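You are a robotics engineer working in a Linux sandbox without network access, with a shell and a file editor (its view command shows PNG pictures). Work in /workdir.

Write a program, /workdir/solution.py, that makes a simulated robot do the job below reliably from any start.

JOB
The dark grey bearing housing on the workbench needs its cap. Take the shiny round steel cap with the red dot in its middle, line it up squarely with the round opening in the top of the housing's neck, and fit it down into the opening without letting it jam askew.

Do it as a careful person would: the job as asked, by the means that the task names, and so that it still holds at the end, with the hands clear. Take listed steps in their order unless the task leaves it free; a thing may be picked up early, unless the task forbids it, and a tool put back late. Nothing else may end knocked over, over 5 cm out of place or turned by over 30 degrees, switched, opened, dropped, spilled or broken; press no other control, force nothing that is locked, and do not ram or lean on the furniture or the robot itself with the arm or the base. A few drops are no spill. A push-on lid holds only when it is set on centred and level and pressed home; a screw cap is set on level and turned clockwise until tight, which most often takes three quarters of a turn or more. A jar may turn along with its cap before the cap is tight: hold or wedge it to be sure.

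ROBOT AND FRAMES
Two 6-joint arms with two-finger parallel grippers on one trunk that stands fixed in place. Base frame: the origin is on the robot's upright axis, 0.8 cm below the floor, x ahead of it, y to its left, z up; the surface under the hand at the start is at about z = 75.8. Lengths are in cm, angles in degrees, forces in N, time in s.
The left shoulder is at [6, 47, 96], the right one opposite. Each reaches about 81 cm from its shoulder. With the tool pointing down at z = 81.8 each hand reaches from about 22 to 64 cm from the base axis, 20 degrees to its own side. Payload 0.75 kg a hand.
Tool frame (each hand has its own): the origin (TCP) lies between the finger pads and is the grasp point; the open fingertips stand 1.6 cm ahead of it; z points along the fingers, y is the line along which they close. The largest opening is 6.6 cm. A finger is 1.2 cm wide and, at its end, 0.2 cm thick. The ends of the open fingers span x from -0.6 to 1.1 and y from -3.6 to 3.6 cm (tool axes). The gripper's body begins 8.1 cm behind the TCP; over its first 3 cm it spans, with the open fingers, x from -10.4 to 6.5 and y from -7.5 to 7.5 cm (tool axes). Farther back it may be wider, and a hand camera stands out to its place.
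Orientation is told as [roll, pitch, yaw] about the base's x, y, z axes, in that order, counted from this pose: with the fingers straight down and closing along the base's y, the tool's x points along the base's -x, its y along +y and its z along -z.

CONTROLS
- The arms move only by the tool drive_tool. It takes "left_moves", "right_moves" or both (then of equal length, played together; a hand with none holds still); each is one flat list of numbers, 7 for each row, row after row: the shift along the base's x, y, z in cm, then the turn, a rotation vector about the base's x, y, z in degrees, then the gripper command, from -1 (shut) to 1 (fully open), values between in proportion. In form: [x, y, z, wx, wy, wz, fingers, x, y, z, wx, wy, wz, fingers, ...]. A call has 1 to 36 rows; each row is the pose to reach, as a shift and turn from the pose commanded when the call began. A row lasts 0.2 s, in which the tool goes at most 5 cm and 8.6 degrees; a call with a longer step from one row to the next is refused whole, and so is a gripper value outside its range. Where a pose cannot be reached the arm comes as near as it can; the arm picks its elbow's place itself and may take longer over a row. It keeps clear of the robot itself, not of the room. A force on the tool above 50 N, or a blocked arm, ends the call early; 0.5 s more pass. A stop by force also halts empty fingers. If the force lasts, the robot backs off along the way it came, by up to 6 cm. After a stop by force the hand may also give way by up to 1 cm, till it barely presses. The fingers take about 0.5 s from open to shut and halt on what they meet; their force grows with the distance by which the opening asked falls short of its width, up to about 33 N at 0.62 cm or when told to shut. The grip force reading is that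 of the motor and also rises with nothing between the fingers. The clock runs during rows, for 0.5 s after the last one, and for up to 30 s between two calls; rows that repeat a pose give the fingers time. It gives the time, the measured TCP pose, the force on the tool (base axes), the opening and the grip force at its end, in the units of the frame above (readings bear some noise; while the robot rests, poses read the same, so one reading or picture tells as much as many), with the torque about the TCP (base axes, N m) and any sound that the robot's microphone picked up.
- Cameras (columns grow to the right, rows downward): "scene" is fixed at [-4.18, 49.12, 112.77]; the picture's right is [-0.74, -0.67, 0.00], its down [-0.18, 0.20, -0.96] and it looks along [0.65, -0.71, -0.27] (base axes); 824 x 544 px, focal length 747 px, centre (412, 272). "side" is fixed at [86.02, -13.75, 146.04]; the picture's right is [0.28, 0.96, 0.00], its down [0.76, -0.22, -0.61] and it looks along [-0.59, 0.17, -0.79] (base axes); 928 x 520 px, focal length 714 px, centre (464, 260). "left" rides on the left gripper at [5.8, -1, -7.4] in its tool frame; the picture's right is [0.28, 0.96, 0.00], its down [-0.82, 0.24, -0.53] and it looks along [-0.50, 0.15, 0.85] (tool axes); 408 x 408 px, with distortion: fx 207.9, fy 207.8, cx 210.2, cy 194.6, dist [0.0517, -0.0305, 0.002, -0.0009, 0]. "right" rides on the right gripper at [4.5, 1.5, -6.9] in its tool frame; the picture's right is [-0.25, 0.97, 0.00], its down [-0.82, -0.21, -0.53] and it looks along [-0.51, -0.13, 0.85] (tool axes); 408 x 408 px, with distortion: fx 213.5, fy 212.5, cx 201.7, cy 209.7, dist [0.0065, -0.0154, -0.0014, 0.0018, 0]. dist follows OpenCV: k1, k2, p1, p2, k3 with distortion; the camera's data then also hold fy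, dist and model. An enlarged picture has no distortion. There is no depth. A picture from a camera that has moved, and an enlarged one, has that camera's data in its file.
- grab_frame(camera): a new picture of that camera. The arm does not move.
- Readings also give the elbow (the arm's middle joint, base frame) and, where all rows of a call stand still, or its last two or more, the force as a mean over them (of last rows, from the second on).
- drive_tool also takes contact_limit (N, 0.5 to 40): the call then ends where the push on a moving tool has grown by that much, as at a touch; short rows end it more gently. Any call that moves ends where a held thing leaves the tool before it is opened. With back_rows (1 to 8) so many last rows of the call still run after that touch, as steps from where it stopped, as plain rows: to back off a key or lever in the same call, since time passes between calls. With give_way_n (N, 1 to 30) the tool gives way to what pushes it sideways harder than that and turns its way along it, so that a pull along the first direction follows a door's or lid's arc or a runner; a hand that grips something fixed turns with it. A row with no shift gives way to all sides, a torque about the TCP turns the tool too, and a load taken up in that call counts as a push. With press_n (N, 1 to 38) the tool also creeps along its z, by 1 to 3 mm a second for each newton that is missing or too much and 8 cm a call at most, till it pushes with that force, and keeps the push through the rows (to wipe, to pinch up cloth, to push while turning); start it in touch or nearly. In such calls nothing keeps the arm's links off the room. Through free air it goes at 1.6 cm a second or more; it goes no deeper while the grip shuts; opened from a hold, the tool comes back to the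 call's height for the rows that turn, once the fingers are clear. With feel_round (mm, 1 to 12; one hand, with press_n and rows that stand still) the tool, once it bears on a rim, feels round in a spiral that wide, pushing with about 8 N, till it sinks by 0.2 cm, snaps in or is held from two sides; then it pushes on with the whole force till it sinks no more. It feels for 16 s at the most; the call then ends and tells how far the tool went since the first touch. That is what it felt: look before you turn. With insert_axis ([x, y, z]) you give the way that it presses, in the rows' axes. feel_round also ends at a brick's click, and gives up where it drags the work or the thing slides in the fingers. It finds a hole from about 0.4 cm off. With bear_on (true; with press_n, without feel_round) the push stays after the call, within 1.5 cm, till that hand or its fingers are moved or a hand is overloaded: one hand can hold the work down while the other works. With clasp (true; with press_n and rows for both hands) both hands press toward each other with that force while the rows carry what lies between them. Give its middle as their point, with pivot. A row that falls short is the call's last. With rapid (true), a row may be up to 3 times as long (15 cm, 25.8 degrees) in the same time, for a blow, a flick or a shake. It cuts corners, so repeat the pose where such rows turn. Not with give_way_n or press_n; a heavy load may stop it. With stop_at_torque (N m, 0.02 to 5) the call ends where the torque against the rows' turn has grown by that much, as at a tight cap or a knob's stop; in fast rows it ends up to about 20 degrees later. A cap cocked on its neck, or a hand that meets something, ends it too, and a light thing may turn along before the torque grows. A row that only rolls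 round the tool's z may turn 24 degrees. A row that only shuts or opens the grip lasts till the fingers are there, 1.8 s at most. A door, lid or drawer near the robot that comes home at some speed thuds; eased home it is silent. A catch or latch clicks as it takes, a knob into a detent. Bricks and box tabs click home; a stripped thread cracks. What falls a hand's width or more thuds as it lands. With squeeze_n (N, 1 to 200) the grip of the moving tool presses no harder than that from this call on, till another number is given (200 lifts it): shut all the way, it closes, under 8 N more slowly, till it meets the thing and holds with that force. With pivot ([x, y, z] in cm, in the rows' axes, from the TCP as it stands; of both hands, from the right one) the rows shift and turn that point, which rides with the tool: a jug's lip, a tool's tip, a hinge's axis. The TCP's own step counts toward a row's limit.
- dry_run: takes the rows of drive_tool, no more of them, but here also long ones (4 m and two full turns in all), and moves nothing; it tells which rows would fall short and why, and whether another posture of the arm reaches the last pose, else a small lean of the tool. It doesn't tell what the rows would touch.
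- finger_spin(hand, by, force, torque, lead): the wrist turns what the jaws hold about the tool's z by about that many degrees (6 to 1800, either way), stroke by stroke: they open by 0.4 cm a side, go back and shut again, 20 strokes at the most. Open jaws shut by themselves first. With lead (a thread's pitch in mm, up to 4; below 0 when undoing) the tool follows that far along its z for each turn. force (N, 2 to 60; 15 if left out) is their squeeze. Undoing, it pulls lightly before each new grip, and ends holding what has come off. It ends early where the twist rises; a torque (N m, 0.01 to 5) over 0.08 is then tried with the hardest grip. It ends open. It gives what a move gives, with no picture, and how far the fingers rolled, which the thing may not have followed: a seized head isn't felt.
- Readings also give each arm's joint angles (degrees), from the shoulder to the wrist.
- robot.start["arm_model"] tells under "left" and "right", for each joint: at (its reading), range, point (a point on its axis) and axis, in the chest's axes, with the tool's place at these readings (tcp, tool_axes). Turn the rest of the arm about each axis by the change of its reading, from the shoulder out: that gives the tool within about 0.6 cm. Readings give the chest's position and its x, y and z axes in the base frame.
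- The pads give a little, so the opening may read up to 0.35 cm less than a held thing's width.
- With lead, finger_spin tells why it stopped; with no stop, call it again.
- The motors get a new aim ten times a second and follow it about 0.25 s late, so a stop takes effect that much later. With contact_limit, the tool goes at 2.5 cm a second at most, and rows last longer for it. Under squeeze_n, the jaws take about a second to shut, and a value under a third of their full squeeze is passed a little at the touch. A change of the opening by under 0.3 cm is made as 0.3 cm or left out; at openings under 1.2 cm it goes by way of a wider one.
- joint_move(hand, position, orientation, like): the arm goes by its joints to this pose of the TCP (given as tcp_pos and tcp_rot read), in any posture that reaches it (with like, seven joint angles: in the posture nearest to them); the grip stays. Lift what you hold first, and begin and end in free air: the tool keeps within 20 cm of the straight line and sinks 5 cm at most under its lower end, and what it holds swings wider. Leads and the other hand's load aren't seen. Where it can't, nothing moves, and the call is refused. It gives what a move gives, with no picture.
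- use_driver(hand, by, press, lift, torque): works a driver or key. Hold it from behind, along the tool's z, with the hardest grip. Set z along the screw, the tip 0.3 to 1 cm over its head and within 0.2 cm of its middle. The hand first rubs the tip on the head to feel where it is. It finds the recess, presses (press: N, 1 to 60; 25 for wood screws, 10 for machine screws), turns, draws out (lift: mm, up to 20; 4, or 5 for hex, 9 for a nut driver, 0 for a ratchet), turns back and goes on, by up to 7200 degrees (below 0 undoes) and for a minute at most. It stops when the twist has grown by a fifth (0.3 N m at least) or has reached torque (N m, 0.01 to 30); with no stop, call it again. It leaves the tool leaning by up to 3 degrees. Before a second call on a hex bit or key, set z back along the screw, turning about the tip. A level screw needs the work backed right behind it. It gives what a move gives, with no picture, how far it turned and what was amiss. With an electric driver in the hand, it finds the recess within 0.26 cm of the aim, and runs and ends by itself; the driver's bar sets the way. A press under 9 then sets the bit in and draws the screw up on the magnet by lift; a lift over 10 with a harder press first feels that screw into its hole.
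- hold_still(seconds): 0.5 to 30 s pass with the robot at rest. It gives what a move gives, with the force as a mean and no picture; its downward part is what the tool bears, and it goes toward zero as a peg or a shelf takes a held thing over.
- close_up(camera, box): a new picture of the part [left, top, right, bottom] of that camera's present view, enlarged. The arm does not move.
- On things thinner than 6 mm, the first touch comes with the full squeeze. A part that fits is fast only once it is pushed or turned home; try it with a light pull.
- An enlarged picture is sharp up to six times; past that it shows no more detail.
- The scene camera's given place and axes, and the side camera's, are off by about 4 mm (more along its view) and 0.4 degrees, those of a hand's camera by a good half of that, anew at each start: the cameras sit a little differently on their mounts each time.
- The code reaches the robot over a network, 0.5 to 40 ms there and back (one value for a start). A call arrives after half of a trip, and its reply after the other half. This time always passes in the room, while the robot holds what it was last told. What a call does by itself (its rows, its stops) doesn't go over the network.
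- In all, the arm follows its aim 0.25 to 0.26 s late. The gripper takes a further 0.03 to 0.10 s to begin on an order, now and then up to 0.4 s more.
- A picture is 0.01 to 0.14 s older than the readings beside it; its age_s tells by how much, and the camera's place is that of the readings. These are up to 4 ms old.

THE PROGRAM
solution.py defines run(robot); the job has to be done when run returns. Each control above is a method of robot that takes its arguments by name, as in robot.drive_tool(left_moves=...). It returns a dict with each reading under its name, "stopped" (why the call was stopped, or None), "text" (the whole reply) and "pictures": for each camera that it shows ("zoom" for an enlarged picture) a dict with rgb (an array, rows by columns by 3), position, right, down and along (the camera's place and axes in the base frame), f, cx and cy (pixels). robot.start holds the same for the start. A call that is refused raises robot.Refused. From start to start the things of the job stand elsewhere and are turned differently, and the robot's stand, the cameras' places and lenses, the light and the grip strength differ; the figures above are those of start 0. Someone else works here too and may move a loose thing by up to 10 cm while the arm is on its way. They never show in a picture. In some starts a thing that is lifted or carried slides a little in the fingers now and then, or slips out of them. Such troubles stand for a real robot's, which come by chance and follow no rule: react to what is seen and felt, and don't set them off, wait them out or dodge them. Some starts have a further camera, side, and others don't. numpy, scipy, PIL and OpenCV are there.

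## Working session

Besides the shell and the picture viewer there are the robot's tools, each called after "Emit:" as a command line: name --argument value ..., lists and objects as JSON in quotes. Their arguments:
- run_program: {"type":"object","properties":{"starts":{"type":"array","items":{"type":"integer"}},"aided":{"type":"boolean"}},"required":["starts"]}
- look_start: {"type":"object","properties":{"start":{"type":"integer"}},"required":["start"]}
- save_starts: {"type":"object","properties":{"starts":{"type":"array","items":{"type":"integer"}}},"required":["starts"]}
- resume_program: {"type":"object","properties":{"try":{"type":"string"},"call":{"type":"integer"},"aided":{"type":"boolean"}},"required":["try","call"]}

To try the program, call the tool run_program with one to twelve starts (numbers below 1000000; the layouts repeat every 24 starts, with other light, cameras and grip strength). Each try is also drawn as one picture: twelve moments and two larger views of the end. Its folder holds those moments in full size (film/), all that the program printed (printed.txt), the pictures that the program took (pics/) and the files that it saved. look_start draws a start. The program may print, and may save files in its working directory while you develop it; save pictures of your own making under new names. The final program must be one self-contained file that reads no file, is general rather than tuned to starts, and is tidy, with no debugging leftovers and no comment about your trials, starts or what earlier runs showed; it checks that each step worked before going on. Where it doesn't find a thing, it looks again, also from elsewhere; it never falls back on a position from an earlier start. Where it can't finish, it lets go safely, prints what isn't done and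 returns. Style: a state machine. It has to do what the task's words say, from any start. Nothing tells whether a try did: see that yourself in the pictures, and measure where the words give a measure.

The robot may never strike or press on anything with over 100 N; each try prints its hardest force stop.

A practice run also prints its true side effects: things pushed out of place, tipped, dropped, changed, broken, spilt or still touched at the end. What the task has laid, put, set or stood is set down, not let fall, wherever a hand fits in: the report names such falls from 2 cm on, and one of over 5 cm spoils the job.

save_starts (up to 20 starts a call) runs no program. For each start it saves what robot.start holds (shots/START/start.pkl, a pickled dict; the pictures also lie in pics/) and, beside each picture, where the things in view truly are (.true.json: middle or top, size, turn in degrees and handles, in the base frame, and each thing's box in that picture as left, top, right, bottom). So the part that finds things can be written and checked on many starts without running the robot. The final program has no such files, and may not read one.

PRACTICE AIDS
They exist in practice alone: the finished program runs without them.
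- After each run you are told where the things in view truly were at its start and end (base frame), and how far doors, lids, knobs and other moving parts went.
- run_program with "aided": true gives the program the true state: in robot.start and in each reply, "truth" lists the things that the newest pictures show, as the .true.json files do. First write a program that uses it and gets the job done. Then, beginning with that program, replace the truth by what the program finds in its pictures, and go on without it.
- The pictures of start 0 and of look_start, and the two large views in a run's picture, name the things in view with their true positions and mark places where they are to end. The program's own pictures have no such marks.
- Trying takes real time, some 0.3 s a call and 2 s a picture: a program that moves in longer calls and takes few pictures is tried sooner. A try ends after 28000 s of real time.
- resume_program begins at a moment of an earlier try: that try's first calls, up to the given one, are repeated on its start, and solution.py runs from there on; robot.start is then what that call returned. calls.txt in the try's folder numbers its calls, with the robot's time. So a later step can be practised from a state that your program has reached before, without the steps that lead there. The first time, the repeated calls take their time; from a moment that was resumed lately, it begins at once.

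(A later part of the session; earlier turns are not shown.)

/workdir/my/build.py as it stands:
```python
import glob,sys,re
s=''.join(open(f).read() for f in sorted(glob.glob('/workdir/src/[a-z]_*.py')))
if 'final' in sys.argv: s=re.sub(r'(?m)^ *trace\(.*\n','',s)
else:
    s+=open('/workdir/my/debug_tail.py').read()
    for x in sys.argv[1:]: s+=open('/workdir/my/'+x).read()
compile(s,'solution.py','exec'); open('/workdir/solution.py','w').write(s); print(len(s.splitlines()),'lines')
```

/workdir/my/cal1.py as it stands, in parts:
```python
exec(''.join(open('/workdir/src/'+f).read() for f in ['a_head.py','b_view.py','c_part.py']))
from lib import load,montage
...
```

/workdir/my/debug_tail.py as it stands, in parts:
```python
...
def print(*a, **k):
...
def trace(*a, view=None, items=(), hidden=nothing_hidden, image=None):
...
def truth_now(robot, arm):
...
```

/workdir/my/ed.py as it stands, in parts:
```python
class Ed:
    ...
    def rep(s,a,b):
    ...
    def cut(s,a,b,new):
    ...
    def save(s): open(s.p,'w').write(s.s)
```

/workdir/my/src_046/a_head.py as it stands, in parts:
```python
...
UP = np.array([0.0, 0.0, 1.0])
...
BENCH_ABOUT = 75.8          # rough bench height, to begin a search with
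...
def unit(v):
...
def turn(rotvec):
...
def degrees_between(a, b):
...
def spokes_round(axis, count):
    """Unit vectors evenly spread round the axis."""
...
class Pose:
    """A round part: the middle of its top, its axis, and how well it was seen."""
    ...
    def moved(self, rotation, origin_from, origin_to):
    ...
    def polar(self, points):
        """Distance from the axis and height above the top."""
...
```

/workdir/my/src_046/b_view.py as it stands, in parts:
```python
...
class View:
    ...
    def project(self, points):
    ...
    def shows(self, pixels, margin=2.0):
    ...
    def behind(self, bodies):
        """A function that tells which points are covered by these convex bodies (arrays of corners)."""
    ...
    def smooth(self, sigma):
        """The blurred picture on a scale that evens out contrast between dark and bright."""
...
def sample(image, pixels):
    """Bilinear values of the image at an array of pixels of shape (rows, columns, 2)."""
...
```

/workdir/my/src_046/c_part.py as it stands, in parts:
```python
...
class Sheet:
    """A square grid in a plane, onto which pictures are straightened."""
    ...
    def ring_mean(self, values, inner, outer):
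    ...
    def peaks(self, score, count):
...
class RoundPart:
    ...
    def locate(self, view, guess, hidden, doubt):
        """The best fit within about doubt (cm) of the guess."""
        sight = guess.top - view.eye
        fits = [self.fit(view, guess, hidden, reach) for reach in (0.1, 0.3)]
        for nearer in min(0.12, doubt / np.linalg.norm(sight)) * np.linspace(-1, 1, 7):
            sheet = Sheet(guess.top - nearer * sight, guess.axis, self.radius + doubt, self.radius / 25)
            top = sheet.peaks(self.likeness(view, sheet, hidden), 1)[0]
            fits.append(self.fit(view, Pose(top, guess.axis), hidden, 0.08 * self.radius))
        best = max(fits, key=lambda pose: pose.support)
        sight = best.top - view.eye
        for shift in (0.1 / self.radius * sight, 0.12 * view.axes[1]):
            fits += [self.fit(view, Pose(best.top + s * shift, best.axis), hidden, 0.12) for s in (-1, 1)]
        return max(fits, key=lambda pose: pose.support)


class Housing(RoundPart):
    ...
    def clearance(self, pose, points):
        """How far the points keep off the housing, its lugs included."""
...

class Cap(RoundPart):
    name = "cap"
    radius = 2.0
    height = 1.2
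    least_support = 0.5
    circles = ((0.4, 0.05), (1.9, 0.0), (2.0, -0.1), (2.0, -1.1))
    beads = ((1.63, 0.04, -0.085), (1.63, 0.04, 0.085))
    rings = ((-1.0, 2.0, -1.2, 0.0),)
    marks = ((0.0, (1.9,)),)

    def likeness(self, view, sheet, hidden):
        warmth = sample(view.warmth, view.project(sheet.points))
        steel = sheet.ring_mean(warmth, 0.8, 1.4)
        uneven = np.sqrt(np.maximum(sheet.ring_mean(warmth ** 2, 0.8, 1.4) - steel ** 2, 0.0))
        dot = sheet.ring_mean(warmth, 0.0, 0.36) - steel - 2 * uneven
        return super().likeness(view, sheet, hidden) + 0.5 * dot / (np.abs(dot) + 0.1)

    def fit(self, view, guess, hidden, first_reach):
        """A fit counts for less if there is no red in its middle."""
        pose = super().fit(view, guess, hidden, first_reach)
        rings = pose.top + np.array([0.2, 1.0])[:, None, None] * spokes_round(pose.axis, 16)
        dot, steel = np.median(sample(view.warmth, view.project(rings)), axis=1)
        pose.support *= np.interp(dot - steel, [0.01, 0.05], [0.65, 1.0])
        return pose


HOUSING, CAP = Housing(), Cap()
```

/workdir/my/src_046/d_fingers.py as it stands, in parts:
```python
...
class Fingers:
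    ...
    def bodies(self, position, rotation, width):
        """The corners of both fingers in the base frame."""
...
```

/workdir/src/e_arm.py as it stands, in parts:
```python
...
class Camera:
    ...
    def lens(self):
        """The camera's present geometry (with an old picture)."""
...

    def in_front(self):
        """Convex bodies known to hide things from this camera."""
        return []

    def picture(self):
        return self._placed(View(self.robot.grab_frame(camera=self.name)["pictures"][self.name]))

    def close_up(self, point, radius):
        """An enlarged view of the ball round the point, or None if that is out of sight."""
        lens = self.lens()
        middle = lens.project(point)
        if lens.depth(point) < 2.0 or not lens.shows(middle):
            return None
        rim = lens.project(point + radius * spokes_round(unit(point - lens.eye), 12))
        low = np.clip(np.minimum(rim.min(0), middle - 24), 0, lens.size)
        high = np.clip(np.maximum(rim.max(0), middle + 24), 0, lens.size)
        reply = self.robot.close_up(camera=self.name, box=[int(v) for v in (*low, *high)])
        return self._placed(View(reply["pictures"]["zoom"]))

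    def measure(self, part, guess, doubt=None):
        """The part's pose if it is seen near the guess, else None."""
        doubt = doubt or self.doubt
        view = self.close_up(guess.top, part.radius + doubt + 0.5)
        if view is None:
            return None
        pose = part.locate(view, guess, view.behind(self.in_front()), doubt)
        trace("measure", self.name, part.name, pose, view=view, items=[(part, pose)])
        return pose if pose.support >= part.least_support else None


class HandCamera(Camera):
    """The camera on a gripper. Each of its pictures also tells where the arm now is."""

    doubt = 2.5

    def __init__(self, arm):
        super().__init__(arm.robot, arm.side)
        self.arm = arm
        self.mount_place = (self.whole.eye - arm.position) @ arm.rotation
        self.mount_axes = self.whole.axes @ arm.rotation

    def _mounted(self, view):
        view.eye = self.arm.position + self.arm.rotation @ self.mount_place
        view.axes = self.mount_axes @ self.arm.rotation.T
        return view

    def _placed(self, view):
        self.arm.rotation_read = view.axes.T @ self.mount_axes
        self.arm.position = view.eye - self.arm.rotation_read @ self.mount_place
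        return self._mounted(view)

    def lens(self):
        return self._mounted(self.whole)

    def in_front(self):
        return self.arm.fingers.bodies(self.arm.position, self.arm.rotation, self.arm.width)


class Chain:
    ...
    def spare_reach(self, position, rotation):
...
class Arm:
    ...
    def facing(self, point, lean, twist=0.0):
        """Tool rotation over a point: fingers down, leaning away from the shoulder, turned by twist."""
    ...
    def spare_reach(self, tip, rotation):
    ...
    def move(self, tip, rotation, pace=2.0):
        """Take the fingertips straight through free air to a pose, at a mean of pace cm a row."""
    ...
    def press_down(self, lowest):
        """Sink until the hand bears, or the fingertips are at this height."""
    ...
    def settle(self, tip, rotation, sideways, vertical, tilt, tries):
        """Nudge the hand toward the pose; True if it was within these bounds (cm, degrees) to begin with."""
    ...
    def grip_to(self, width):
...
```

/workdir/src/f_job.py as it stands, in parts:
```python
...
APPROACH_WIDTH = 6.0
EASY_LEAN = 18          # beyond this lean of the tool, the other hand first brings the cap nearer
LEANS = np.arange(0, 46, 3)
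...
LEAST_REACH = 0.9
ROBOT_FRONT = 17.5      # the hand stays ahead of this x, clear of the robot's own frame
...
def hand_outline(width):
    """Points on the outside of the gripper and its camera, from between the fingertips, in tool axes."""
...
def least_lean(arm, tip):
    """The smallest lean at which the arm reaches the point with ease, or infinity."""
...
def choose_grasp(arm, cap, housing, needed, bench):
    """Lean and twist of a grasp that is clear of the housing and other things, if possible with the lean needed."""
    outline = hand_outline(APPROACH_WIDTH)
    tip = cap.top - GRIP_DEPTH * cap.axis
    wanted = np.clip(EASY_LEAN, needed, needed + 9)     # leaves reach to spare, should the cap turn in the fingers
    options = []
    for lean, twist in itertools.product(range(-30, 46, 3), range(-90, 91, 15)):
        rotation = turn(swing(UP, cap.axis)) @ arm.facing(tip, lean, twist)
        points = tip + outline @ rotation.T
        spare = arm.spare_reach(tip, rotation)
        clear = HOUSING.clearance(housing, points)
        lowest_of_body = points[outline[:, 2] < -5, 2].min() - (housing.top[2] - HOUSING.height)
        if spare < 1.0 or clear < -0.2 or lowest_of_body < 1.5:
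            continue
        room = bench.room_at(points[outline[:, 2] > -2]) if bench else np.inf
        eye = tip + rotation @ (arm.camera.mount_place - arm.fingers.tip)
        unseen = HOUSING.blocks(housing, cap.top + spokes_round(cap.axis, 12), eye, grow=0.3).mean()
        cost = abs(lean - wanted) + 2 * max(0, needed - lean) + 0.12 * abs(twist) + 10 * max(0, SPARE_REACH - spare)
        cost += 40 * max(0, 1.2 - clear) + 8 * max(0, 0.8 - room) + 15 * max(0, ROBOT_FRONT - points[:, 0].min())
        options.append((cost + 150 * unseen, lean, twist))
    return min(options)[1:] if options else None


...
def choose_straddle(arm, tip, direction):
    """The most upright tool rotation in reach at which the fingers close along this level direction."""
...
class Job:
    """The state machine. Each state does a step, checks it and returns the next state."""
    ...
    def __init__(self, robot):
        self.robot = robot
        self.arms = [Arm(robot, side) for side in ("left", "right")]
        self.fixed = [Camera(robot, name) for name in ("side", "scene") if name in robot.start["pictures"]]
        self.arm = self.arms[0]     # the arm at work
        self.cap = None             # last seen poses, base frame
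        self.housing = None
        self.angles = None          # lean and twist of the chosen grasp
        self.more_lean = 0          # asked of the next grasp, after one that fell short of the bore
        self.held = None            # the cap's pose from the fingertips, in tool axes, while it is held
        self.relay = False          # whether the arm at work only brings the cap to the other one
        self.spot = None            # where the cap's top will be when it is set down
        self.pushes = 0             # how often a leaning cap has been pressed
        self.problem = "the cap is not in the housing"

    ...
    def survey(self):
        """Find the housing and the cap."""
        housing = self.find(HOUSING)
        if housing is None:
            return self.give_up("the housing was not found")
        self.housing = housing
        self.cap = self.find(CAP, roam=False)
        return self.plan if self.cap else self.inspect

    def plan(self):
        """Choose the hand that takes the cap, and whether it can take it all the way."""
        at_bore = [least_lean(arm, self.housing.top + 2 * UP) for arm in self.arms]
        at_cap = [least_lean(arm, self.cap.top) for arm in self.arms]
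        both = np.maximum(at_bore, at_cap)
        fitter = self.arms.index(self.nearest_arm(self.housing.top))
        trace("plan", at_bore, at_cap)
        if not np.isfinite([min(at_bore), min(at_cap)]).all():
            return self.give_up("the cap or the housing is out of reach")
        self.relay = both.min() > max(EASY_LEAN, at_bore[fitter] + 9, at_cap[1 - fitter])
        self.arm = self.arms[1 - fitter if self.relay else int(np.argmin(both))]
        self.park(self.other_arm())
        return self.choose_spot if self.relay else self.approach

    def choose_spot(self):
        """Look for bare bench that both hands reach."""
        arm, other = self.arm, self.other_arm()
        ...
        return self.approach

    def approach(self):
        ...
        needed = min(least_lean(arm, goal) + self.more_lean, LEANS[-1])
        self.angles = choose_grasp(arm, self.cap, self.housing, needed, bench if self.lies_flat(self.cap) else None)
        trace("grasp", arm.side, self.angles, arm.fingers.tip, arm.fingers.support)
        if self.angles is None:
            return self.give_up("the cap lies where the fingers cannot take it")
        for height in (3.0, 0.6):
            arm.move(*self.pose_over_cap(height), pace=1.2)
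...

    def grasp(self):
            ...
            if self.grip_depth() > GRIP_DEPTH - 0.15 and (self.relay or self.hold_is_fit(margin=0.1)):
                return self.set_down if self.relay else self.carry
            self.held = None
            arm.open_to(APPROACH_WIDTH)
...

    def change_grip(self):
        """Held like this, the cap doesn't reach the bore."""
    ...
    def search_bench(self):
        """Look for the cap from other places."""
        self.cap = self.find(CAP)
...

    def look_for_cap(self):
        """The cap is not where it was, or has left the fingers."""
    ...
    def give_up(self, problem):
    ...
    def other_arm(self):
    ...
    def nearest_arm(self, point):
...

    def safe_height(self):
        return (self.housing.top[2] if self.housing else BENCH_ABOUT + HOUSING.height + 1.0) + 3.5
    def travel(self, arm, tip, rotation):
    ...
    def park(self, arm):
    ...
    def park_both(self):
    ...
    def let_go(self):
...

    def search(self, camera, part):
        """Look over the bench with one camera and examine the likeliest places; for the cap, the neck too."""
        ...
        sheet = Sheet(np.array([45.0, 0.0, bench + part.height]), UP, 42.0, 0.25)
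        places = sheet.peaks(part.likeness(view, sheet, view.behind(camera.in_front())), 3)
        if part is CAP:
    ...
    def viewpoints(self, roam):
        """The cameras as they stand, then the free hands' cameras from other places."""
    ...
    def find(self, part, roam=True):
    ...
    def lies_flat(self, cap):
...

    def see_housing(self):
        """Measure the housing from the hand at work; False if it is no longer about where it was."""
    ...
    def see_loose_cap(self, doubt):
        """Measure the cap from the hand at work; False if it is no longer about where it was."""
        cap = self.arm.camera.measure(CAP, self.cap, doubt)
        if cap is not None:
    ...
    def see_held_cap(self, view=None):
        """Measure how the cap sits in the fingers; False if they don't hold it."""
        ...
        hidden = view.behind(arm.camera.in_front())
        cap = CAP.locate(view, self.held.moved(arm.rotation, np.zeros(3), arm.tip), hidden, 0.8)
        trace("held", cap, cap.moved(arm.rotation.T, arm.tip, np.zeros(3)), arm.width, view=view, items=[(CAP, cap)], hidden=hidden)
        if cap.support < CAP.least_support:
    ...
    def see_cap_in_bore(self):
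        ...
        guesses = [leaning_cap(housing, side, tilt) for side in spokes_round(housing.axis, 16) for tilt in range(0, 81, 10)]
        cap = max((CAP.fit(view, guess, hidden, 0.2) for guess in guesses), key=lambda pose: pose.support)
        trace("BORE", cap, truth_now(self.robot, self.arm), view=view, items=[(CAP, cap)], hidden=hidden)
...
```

View /workdir/runs/047_start127/film.png

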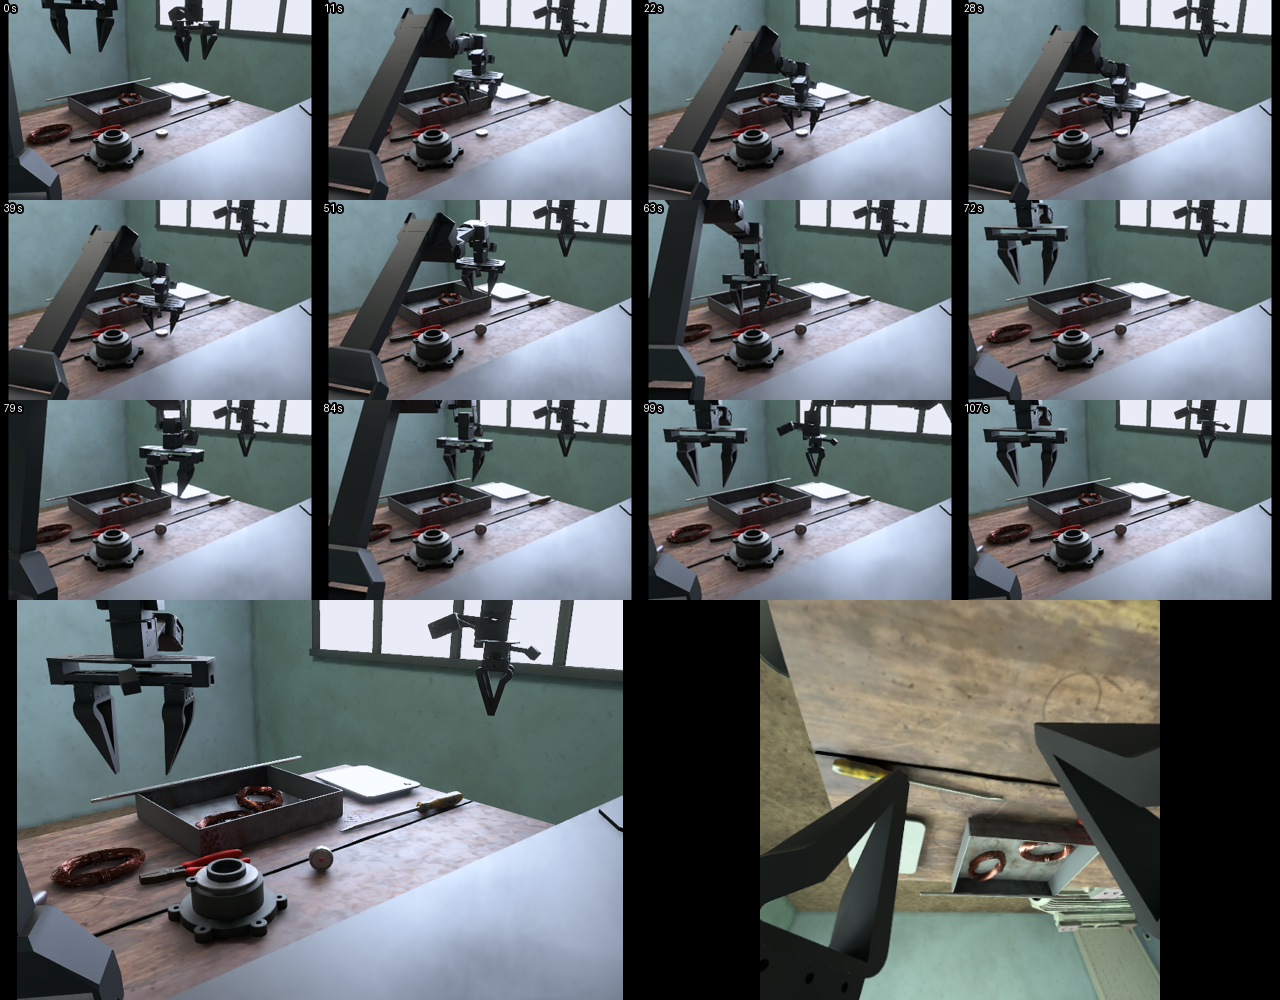

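```bash
cd /workdir/my && cp -r ../src src_047 && python3 - <<'E'
from ed import Ed
c=Ed('c_part.py')
c.cut('''class Cap(RoundPart):''','''HOUSING, CAP = Housing(), Cap()''','''class Disc(RoundPart):
    """The cap's body, which looks the same from both sides."""
    radius = 2.0
    height = 1.2
    circles = ((1.9, 0.0), (2.0, -0.1), (2.0, -1.1))
    rings = ((-1.0, 2.0, -1.2, 0.0),)
    marks = ((0.0, (1.9,)),)

    def fit(self, view, guess, hidden, first_reach):
        """A fit counts for less if the colour in its middle is that of the other side."""
        pose = super().fit(view, guess, hidden, first_reach)
        rings = pose.top + np.array([0.2, 1.0])[:, None, None] * spokes_round(pose.axis, 16)
        dot, steel = np.median(sample(view.warmth, view.project(rings)), axis=1)
        pose.support *= np.interp(dot - steel, [0.01, 0.05], self.if_plain_or_red)
        return pose

    def middle(self, pose):
        return pose.top - self.height / 2 * pose.axis


class Underside(Disc):
    name = "underside"
    least_support = 0.6
    if_plain_or_red = (1.0, 0.5)


class Cap(Disc):
    name = "cap"
    least_support = 0.5
    if_plain_or_red = (0.65, 1.0)
    circles = ((0.4, 0.05),) + Disc.circles
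    beads = ((1.63, 0.04, -0.085), (1.63, 0.04, 0.085))

    def likeness(self, view, sheet, hidden):
        warmth = sample(view.warmth, view.project(sheet.points))
        steel = sheet.ring_mean(warmth, 0.8, 1.4)
        uneven = np.sqrt(np.maximum(sheet.ring_mean(warmth ** 2, 0.8, 1.4) - steel ** 2, 0.0))
        dot = sheet.ring_mean(warmth, 0.0, 0.36) - steel - 2 * uneven
        return super().likeness(view, sheet, hidden) + 0.5 * dot / (np.abs(dot) + 0.1)


''')
c.rep('HOUSING, CAP = Housing(), Cap()','HOUSING, CAP, UNDERSIDE = Housing(), Cap(), Underside()')
a=Ed('e_arm.py')
a.rep('''    def close_up(self, point, radius):''','''    def change(self, view, sheet):
        """How much the picture differs from the first one round each cell of the sheet."""
        pixels = view.project(sheet.points)
        differs = np.linalg.norm(view.smooth(1.0) - self.whole.smooth(1.0), axis=-1)
        differs = np.float32(np.minimum(sample(differs, pixels), 0.4) * view.shows(pixels))
        return 4 * (sheet.ring_mean(differs, 0.0, 2.0) - sheet.ring_mean(differs, 4.0, 6.0))

    def close_up(self, point, radius):''')
a.rep('''        return pose if pose.support >= part.least_support else None

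''','''        return pose if pose.support >= part.least_support else None

    def measure_tumbled(self, place):
        """The side that a cap lying any way up near the place shows, and that side's pose; else None."""
        view = self.close_up(place, 6.0)
        if view is None:
            return None
        hidden, sight = view.behind(self.in_front()), unit(view.eye - place)
        axes = [UP] + [turn(np.radians(tilt) * hinge) @ UP for tilt in (30, 60, 90) for hinge in spokes_round(UP, 12)]
        for face in (CAP, UNDERSIDE):
            fits = [face.locate(view, Pose(place, axis), hidden, 3.5) for axis in axes if axis @ sight > 0.2]
            pose = face.locate(view, max(fits, key=lambda fit: fit.support), hidden, 0.5)
            trace("tumbled", self.name, face.name, place, pose, time.process_time(), view=view, items=[(face, pose)])
            if pose.support >= UNDERSIDE.least_support and pose.axis @ sight > 0.2:
                return face, pose
        return None

''')
a.rep('''    def in_front(self):
        return self.arm.fingers.bodies(self.arm.position, self.arm.rotation, self.arm.width)
''','''    def in_front(self):
        return self.arm.fingers.bodies(self.arm.position, self.arm.rotation, self.arm.width)

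    def change(self, view, sheet):
        return 0.0
''')
e=Ed('f_job.py')
e.rep('''    """Lean and twist of a grasp that is clear of the housing and other things, if possible with the lean needed."""''','''    """Cost, lean and twist of the best grasp clear of the housing and other things; the cost is infinite if none is."""''')
e.rep('''    return min(options)[1:] if options else None
''','''    return min(options, default=(np.inf, 0, 0))


def choose_twist(arm, tip, lean, housing):
    """The tool rotation with this lean that leaves the most room and reach, or None if it leaves too little."""
    def room(rotation):
        points = tip + hand_outline(APPROACH_WIDTH) @ rotation.T
        return min(arm.spare_reach(tip, rotation), HOUSING.clearance(housing, points), points[:, 0].min() - ROBOT_FRONT)

    best = max((arm.facing(tip, lean, twist) for twist in range(-90, 91, 15)), key=room)
    trace("TWIST", [room(arm.facing(tip, lean, twist)) for twist in range(-90, 91, 15)])
    return best if room(best) > LEAST_REACH else None
''')
e.rep('''        self.housing = None
        self.angles''','''        self.housing = None
        self.face = CAP             # the side of the cap that its pose is told by
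        self.angles''')
e.rep('''        self.pushes = 0             # how often a leaning cap has been pressed''','''        self.pushes = 0             # how often a leaning or standing cap has been pushed''')
e.rep('''        self.cap = self.find(CAP, roam=False)
''','''        self.face, self.cap = CAP, self.find(CAP, roam=False)
''')
e.cut('''        at_bore = [least_lean''','''    def choose_spot(self):''','''        radius, height = self.housing.polar(CAP.middle(self.cap))
        if radius < 1.5 and height < -0.3:
            return self.inspect if self.face is CAP else self.give_up("the cap lies upside down in the bore")
        if degrees_between(self.cap.axis, UP) > 65:
            return self.topple
        at_bore = [least_lean(arm, self.housing.top + 2 * UP) for arm in self.arms]
        at_cap = [self.effort_to_grasp(arm) for arm in self.arms]
        both = np.maximum(at_bore, at_cap)
        fitter = self.arms.index(self.nearest_arm(self.housing.top))
        helper = 1 - fitter if self.face is CAP else np.argmin(at_cap)
        trace("plan", at_bore, at_cap)
        if not np.isfinite([min(at_bore), min(at_cap)]).all():
            return self.give_up("the fingers cannot get at the cap or at the housing")
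        self.relay = self.face is UNDERSIDE or both.min() > max(EASY_LEAN, at_bore[fitter] + 9, at_cap[helper])
        self.arm = self.arms[helper if self.relay else np.argmin(both)]
        self.park(self.other_arm())
        return self.choose_spot if self.relay else self.approach

''')
e.rep('''        self.angles = choose_grasp(arm, self.cap, self.housing, needed, bench if self.lies_flat(self.cap) else None)
''','''        needed = needed if self.face is CAP else LEANS[-1]
        cost, *self.angles = choose_grasp(arm, self.cap, self.housing, needed, bench if self.lies_flat(self.cap) else None)
''')
e.rep('''        if self.angles is None:
            return self.give_up("the cap lies where the fingers cannot take it")
''','''        if np.isinf(cost):
            return self.plan
''')
e.rep('''                return self.set_down if self.relay else self.carry
            self.held = None''','''                return self.stand_up if self.face is UNDERSIDE else self.set_down if self.relay else self.carry
            self.held = None''')
e.rep('''    def change_grip(self):''','''    def stand_up(self):
        """The held cap is upside down: stand it on its edge, to be pushed over from there."""
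        arm = self.arm
        middle = self.spot + (CAP.radius - CAP.height) * UP
        rotation = choose_twist(arm, middle, degrees_between(self.held.axis, -UP) - 85, self.housing)
        if rotation is None or self.angles[0] < LEANS[-3]:
            return self.set_down
        tip = middle - rotation @ CAP.middle(self.held)
        self.travel(arm, np.append(tip[:2], self.safe_height()), rotation)
        arm.move(tip + 1.2 * UP, rotation, pace=1.2)
        if not self.see_held_cap():
            return self.look_for_cap
        arm.press_down(tip[2] - 1.5)
        self.cap = self.held.moved(arm.rotation, np.zeros(3), arm.tip)
        trace("STAND", self.cap, arm.tip - tip, truth_now(self.robot, arm))
        self.let_go()
        return self.topple

    def topple(self):
        """The cap stands on its edge: push it over with the dot up, or else away from the housing."""
        if self.pushes == self.MOST_PUSHES:
            return self.give_up("the cap could not be laid flat")
        self.arm = arm = self.nearest_arm(self.cap.top)
        self.park(self.other_arm())
        rotation = choose_straddle(arm, self.cap.top + 3.0 * unit(self.cap.top - arm.chain.shoulder), np.cross(UP, self.cap.axis))
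        arm.grip = 1.0
        self.travel(arm, np.append(self.cap.top[:2], self.safe_height()), rotation)
        if self.cap.axis @ (arm.camera.lens().eye - self.cap.top) < 0:
            self.face = UNDERSIDE if self.face is CAP else CAP
            self.cap = Pose(self.cap.top - CAP.height * self.cap.axis, -self.cap.axis)
        if not self.see_loose_cap(doubt=3.0):
            return self.look_for_cap
        middle, push = CAP.middle(self.cap), unit(self.cap.axis * [1, 1, 0]) * (-1 if self.face is CAP else 1)
        if HOUSING.clearance(self.housing, middle + 2.5 * push) < 0.5:
            push = -push
        self.pushes += 1
        arm.grip_to(1.4)
        for ahead, height in ((-2.6, 3.5), (-2.6, 1.2), (1.2, 1.2)):
            tip = middle + ahead * push + height * UP
            arm.move(tip, rotation, pace=0.8)
            arm.settle(tip, rotation, sideways=0.3, vertical=0.3, tilt=4.0, tries=3)
        arm.grip = 1.0
        return self.look_for_cap

    def change_grip(self):''')
e.cut('''        """Look for the cap from other places."""''','''    def look_for_cap(self):''','''        """Look for the cap from other places, and lying any way up."""
        self.park_both()
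        for camera in self.viewpoints(roam=True):
            view, sheet = camera.picture(), self.over_bench(CAP.height)
            score = CAP.likeness(view, sheet, view.behind(camera.in_front())) + camera.change(view, sheet)
            found = next(filter(None, map(camera.measure_tumbled, sheet.peaks(score, 3))), None)
            if found:
                self.face, self.cap = found
                return self.plan
        return self.give_up("the cap is seen neither in the bore nor on the bench")

''')
e.cut('''    def search(self, camera, part):''','''        places = sheet.peaks''','''    def over_bench(self, height):
        bench = self.housing.top[2] - HOUSING.height if self.housing else BENCH_ABOUT
        return Sheet(np.array([45.0, 0.0, bench + height]), UP, 42.0, 0.25)

    def search(self, camera, part):
        """Look over the bench with one camera and examine the likeliest places; for the cap, the neck too."""
        view, sheet = camera.picture(), self.over_bench(part.height)
''')
e.rep('''    def safe_height(self):''','''    def effort_to_grasp(self, arm):
        """The lean that this arm needs at the cap, raised by whatever is in its way."""
        lean = min(least_lean(arm, self.cap.top), LEANS[-1])
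        return lean + choose_grasp(arm, self.cap, self.housing, lean, None)[0]

    def safe_height(self):''')
e.rep('''cap = self.arm.camera.measure(CAP, self.cap, doubt)''','''cap = self.arm.camera.measure(self.face, self.cap, doubt)''')
e.rep('''cap = CAP.locate(view, self.held.moved''','''cap = self.face.locate(view, self.held.moved''')
e.rep('''arm.width, view=view, items=[(CAP, cap)]''','''arm.width, view=view, items=[(self.face, cap)]''')
E
cat x_resume.py; cd ..; python3 my/build.py
```

```text
def run(robot):
    import glob
    scene = robot.grab_frame(camera="scene")["pictures"]["scene"]["position"]
    starts = [pickle.load(open("/workdir/shots/%d/start.pkl" % n, "rb")) for n in (118, 19, 10, 20, 1, 5)]
    class Proxy:
        start = dict(min(starts, key=lambda s: np.linalg.norm(np.subtract(s["pictures"]["scene"]["position"], scene))), truth=[])
        def __getattr__(self, n): return getattr(robot, n)
    job = Job(Proxy())
    r = robot.hold_still(seconds=0.5)
    for arm in job.arms:
        arm._take(r); arm.aim = arm._joints(); arm.free_lag = arm._lag(); arm.grip = min(1, 2 * arm.width / WIDEST - 1)
    job.housing = job.find(HOUSING); _s = job.survey
    def first(): job.survey = _s; return job.inspect
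    job.survey = first
    job.MOST_STEPS = 24
    job.run()
1445 lines
```

Emit:
run_program --starts '[127,120]' --aided true

```text
start 127: the program ran to its end; ended at 202 s after 239 calls; force stops 0; side effects: none; picture: runs/048_start127/film.png
truly, at the start (base frame, cm): 
truly, at the end (base frame, cm): 
survey plan approa grasp carry interrupted: stopped in row 6 (left hand): the held thing left the tool; the commanded pose is now the measure
recove Lcap survey plan approa grasp carry line_u insert recove carry line_u insert line_u insert releas inspec Done: the cap lies level at the bottom of the bore.

start 120: the program ran to its end; ended at 151 s after 139 calls; force stops 0; side effects: none; picture: runs/048_start120/film.png
truly, at the start (base frame, cm): steel cap middle [55.5, -8.8, 76.4], turned 96.0 degrees; bearing housing bore top [51.3, 10.2, 77.3], turned 93.0 degrees; bearing housing middle [51.3, 10.2, 79.4], turned 93.0 degrees; combination pliers middle [63.7, 5.3, 76.5], turned 100.0 degrees; combination pliers handle middle [65.4, 5.7, 76.5], turned to 0.0 degrees (shut 0.0, open 32.0); bent washer middle [63.2, 25.3, 76.0], turned 144.0 degrees; bent washer's raised half middle [64.3, 24.6, 76.0], turned to 0.0 degrees (shut 0.0, open 30.0)
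truly, at the end (base frame, cm): steel cap middle [51.3, 10.3, 78.0], turned 132.0 degrees; bearing housing bore top [51.3, 10.2, 77.3], turned 93.0 degrees; bearing housing middle [51.3, 10.2, 79.4], turned 93.0 degrees; steel hammer middle [56.3, 35.5, 77.3], turned 92.0 degrees; bent washer middle [63.2, 25.3, 76.0], turned 144.0 degrees; long screwdriver middle [62.6, -34.3, 76.8], turned 89.0 degrees; bent washer's raised half middle [64.3, 24.6, 76.0], turned to 0.0 degrees (shut 0.0, open 30.0)
truly, parts that move: combination pliers handle turns from 0 (shut) to 32 (open) degrees: 0 at the start, 0 to 0 on the way, 0 at the end; bent washer's raised half turns from 0 (shut) to 30 (open) degrees: 0 at the start, 0 to 0 on the way, 0 at the end; scrap scale tare button slides from 0 (shut) to 2 (open) mm: -0 at the start, -0 to -0 on the way, -0 at the end
survey plan choose approa Lcap survey plan choose approa grasp set_do plan approa grasp carry line_u insert releas inspec Done: the cap lies level at the bottom of the bore.
```

Emit:
save_starts --starts '[127]'

```text
shots/127: start.pkl, 
```

```bash
cd /workdir; sed -i 's/for n in (118, 19, 10, 20, 1, 5)/for n in (118, 19, 10, 20, 1, 5, 127)/' my/x_resume.py; awk '$2>43 && $2<49' runs/047_start127/calls.txt | head -6; python3 my/build.py x_resume.py
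```

```text
45 44.0 s drive_tool
46 45.5 s drive_tool
47 46.6 s drive_tool
48 48.2 s drive_tool
49 48.2 s grab_frame
50 48.4 s close_up
1463 lines
```

Emit:
resume_program --try "047_start127" --call 48 --aided true

```text
start 127: the program ran to its end; ended at 180 s after 73 calls; force stops 0; side effects: none; picture: runs/050_start127/film.png
truly, at the start (base frame, cm): 
truly, at the end (base frame, cm): 
first inspec search plan topple Lcap survey plan approa grasp carry line_u insert releas inspec Done: the cap lies level at the bottom of the bore.
```

```bash
cd /workdir; d=$(ls -d runs/* | tail -1); grep -vE "nudge|sink" $d/log.txt | cut -c1-150 | head -36
```

```text
49.6 measure side housing P([39.8  16.32 83.41] [-0.002  0.002  1.   ] s0.76) #1
49.6 STATE first 
49.6 STATE inspect 
53.4 move left [41.29 15.13 86.98] [-0.13  0.    0.27] [-0.01  0.14  0.04] -0.76 
53.4 measure left housing P([38.78 15.72 82.93] [-0.022  0.029  0.999] s0.45) #2
53.4 BORE P([38.71 16.41 79.45] [0.194 0.554 0.81 ] s0.19) | z? tNone H?? fz-3.4 lag-0.0 #3
53.4 SAVE None 
53.4 STATE search_bench 
61.0 move left [ 30.    29.13 100.01] [ 0.16 -0.33  1.21] [-0.95 -0.75 -0.17] 0.65 
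61.0 tumbled side cap [41.75  0.5  77.03] P([49.3  -1.75 90.66] [-0.266  0.561  0.784] s0.17) 14.00 #4
61.0 tumbled side underside [41.75  0.5  77.03] P([48.19 -1.87 88.88] [-0.288  0.533  0.796] s0.37) 18.77 #5
61.0 tumbled side cap [  3.   -26.75  77.03] P([ 11.62 -23.65  76.86] [0.246 0.816 0.524] s0.02) 25.81 #6
61.0 tumbled side underside [  3.   -26.75  77.03] P([ 11.22 -22.79  79.19] [ 0.755 -0.655 -0.023] s0.03) 30.31 #7
61.0 tumbled side cap [36.75 17.25 77.03] P([40.99 15.82 84.61] [-0.139  0.044  0.989] s0.22) 38.85 #8
61.0 tumbled side underside [36.75 17.25 77.03] P([37.54 17.23 78.71] [ 0.926 -0.37   0.07 ] s0.53) 43.61 #9
61.0 tumbled scene cap [42.5  -4.   77.03] P([40.83 -2.51 78.14] [-0.822  0.57  -0.002] s0.86) 50.10 #10
61.0 STATE plan 
61.0 STATE topple 
110.8 move right [40.83 -2.51 86.53] [-0.12 -0.38 -1.18] [-1.94  0.37  0.11] -2.39 
110.8 measure right cap P([41.18 -2.31 77.72] [-0.871  0.49  -0.03 ] s0.64) #11
115.0 move right [39.43 -1.33 81.24] [-0.01 -0.    0.08] [ 0.08 -0.06 -0.17] -2.35 
116.5 move right [39.43 -1.33 78.94] [-0.22  0.01 -0.13] [0.25 0.19 0.13] -2.49 
118.4 move right [42.75 -3.2  78.94] [ 0.15 -0.12 -0.06] [-0.03 -0.22  0.13] -2.58 
118.4 STATE look_for_cap 
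120.2 move right [42.9  -3.32 86.53] [ 0.07 -0.1  -0.51] [-0.69  0.23 -0.1 ] -3.08 
120.2 STATE survey 
120.2 measure side housing P([39.8  16.33 83.4 ] [-0.001  0.002  1.   ] s0.77) #12
120.2 measure side cap P([44.75 -4.3  77.42] [-0.006  0.001  1.   ] s0.87) #13
120.2 STATE plan 
120.2 plan (0 42) (18.00 0.00) 
122.8 move right [42.97 -3.42 86.9 ] [0.08 0.06 0.18] [ 0.08 -0.06  0.  ] -2.90 
128.5 move right [ 30.   -29.15 100.01] [-0.4   0.16  0.49] [ 2.35 -1.49 -0.04] -0.71 
128.5 STATE approach 
133.4 move left [44.75 -4.3  86.9 ] [-0.18  0.73 -2.18] [1.52 0.54 0.26] -1.76 
133.4 measure side housing P([39.8  16.32 83.4 ] [-0.002  0.002  1.   ] s0.76) #14
133.4 measure left cap P([43.58 -4.7  77.29] [0.021 0.016 1.   ] s0.82) #15
```

```bash
cd /workdir; python3 my/m.py runs/050_start127 4 5 9 10 11 2>&1 || cat my/m.py
```

```text
[ WARN:0@0.007] global loadsave.cpp:275 findDecoder imread_('/workdir/runs/runs/050_start127/d004.jpg'): can't open/read file: check file path/integrity
[ WARN:0@0.008] global loadsave.cpp:275 findDecoder imread_('/workdir/runs/runs/050_start127/d005.jpg'): can't open/read file: check file path/integrity
[ WARN:0@0.008] global loadsave.cpp:275 findDecoder imread_('/workdir/runs/runs/050_start127/d009.jpg'): can't open/read file: check file path/integrity
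[ WARN:0@0.008] global loadsave.cpp:275 findDecoder imread_('/workdir/runs/runs/050_start127/d010.jpg'): can't open/read file: check file path/integrity
[ WARN:0@0.008] global loadsave.cpp:275 findDecoder imread_('/workdir/runs/runs/050_start127/d011.jpg'): can't open/read file: check file path/integrity
Traceback (most recent call last):
  File "/workdir/my/m.py", line 5, in <module>
    montage([d+'d%03d.jpg'%i for i in n],'/workdir/my/a.jpg',min(3,len(n)) if len(n)!=4 else 2,(440,440))
    ~~~~~~~^^^^^^^^^^^^^^^^^^^^^^^^^^^^^^^^^^^^^^^^^^^^^^^^^^^^^^^^^^^^^^^^^^^^^^^^^^^^^^^^^^^^^^^^^^^^^^
  File "/workdir/my/lib.py", line 23, in montage
    ims=[cv2.resize(m,size,interpolation=cv2.INTER_AREA) for m in ims]
         ~~~~~~~~~~^^^^^^^^^^^^^^^^^^^^^^^^^^^^^^^^^^^^^
cv2.error: OpenCV(4.12.0) /io/opencv/modules/imgproc/src/resize.cpp:4208: error: (-215:Assertion failed) !ssize.empty() in function 'resize'

import sys,glob; sys.path.insert(0,'/workdir/my')
from lib import *
d=sorted(glob.glob('/workdir/runs/*_start'+sys.argv[1]))[-1]+'/' if '_' not in sys.argv[1] else '/workdir/runs/'+sys.argv[1]+'/'
n=[int(x) for x in sys.argv[2:]]
montage([d+'d%03d.jpg'%i for i in n],'/workdir/my/a.jpg',min(3,len(n)) if len(n)!=4 else 2,(440,440))
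```

View /workdir/my/a.jpg

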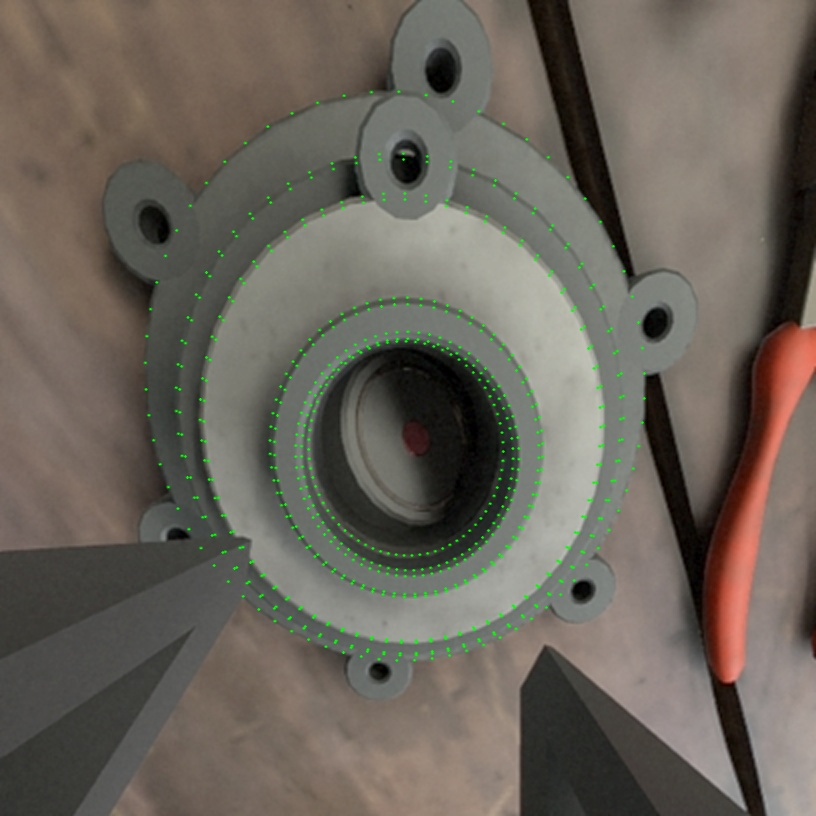

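```bash
cd /workdir; python3 my/m.py 050_start127 4 5 9 10 11 3
```

```text
(no output)
```

View /workdir/my/a.jpg

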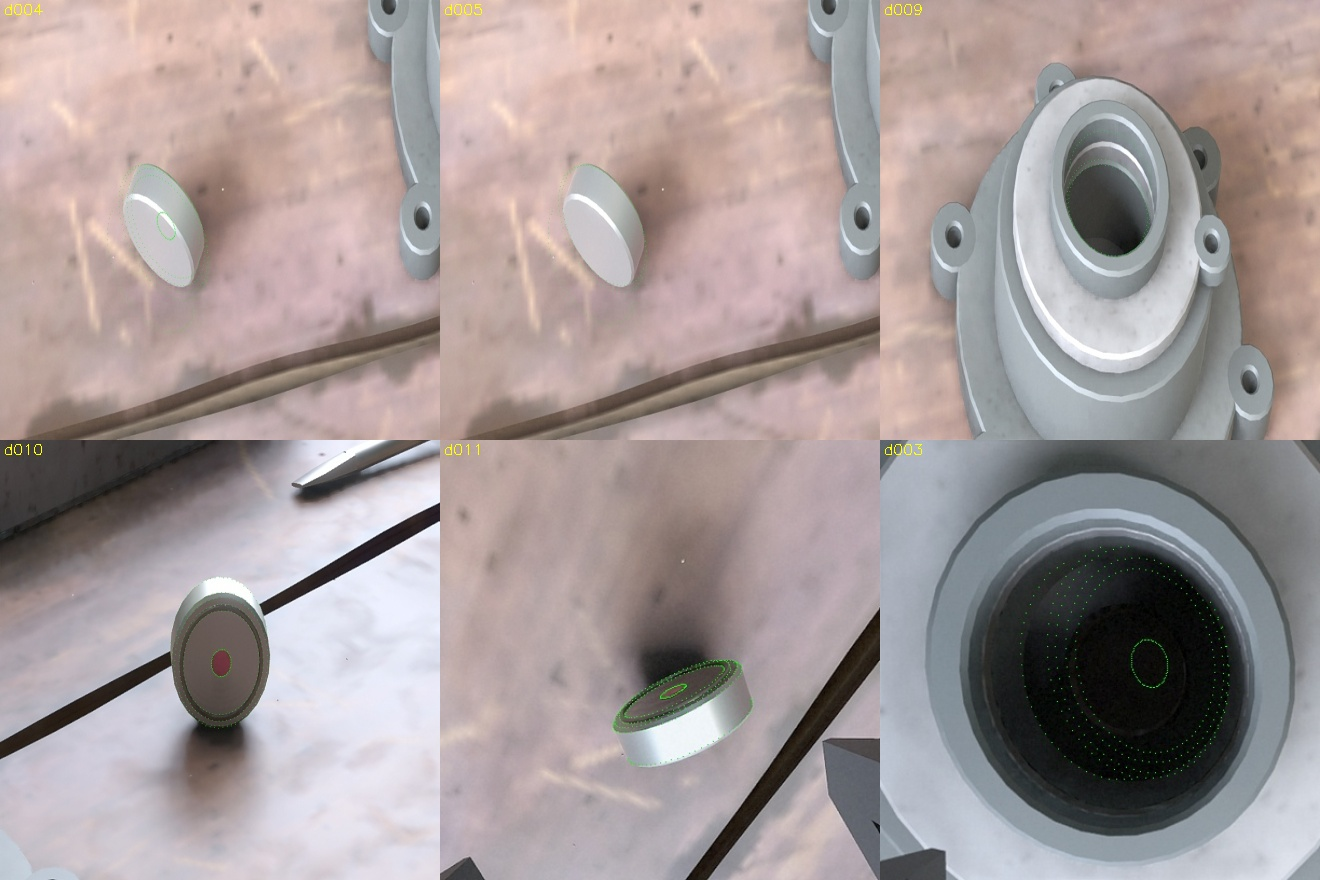

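```bash
cd /workdir/my && python3 - <<'E'
from ed import Ed
a=Ed('e_arm.py')
a.cut('''        hidden, sight = view.behind(self.in_front()), unit(view.eye - place)''','''class HandCamera''','''        hidden, sight = view.behind(self.in_front()), unit(view.eye - place)
        axes = [UP] + [turn(np.radians(tilt) * hinge) @ UP for tilt in (30, 60, 90) for hinge in spokes_round(UP, 16)]
        axes = [axis for axis in axes if axis @ sight > 0.2]
        blob = best_of(UNDERSIDE.locate(view, Pose(place, axis), hidden, 3.5) for axis in axes[::2])
        ray = CAP.middle(blob) - view.eye
        middle = view.eye + ray * (place[2] - view.eye[2]) / min(ray[2], -1.0)
        for face in (CAP, UNDERSIDE):
            pose = best_of(face.locate(view, Pose(middle + CAP.height / 2 * axis, axis), hidden, 1.5) for axis in axes)
            pose = face.locate(view, pose, hidden, 0.5)
            trace("tumbled", self.name, face.name, place, middle, pose, time.process_time(), view=view, items=[(face, pose)])
            if pose.support >= UNDERSIDE.least_support and pose.axis @ sight > 0.2:
                return face, pose
        return None


''')
h=Ed('a_head.py')
h.s=h.s.rstrip('\n')+'''


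def best_of(poses):
    return max(poses, key=lambda pose: pose.support)


'''; h.save()
c=Ed('c_part.py')
c.rep('''        best = max(fits, key=lambda pose: pose.support)''','''        best = best_of(fits)''')
c.rep('''        return max(fits, key=lambda pose: pose.support)''','''        return best_of(fits)''')
e=Ed('f_job.py')
e.rep('''max((CAP.fit(view, guess, hidden, 0.2) for guess in guesses), key=lambda pose: pose.support)''','''best_of(CAP.fit(view, guess, hidden, 0.2) for guess in guesses)''')
e.cut('''            found = next(filter(None, map(camera.measure_tumbled''','''        return self.give_up("the cap is seen neither''','''            for face, cap in filter(None, map(camera.measure_tumbled, sheet.peaks(score, 3))):
                if not self.is_in_housing(cap) and -HOUSING.height - 1.0 < self.housing.polar(cap.top)[1] < 4.0:
                    self.face, self.cap = face, cap
                    return self.plan
''')
e.cut('''        radius, height = self.housing.polar(CAP.middle(self.cap))''','''        if degrees_between(self.cap.axis, UP) > 65''','''        if self.is_in_housing(self.cap):
            return self.inspect
''')
e.rep('''    def see_housing(self):''','''    def is_in_housing(self, cap):
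        radius, height = self.housing.polar(CAP.middle(cap))
        return radius < 3.0 and height < -0.8

    def see_housing(self):''')
E
cat > x_flip.py <<'E'


_sv = Job.survey; _phase = [0]
def survey(self):
    global CAP, UNDERSIDE
    if _phase[0] == 1:
        CAP, UNDERSIDE = UNDERSIDE, CAP
        _phase[0] = 2 if self.pushes else 0
        if self.pushes: print("FLIPPED")
        self.pushes = 0
    r = _sv(self)
    if _phase[0] == 0:
        _phase[0] = 1; CAP, UNDERSIDE = UNDERSIDE, CAP
    return r
Job.survey = survey
Job.MOST_STEPS = 50
E
cd ..; python3 my/build.py x_flip.py
```

```text
1472 lines
```

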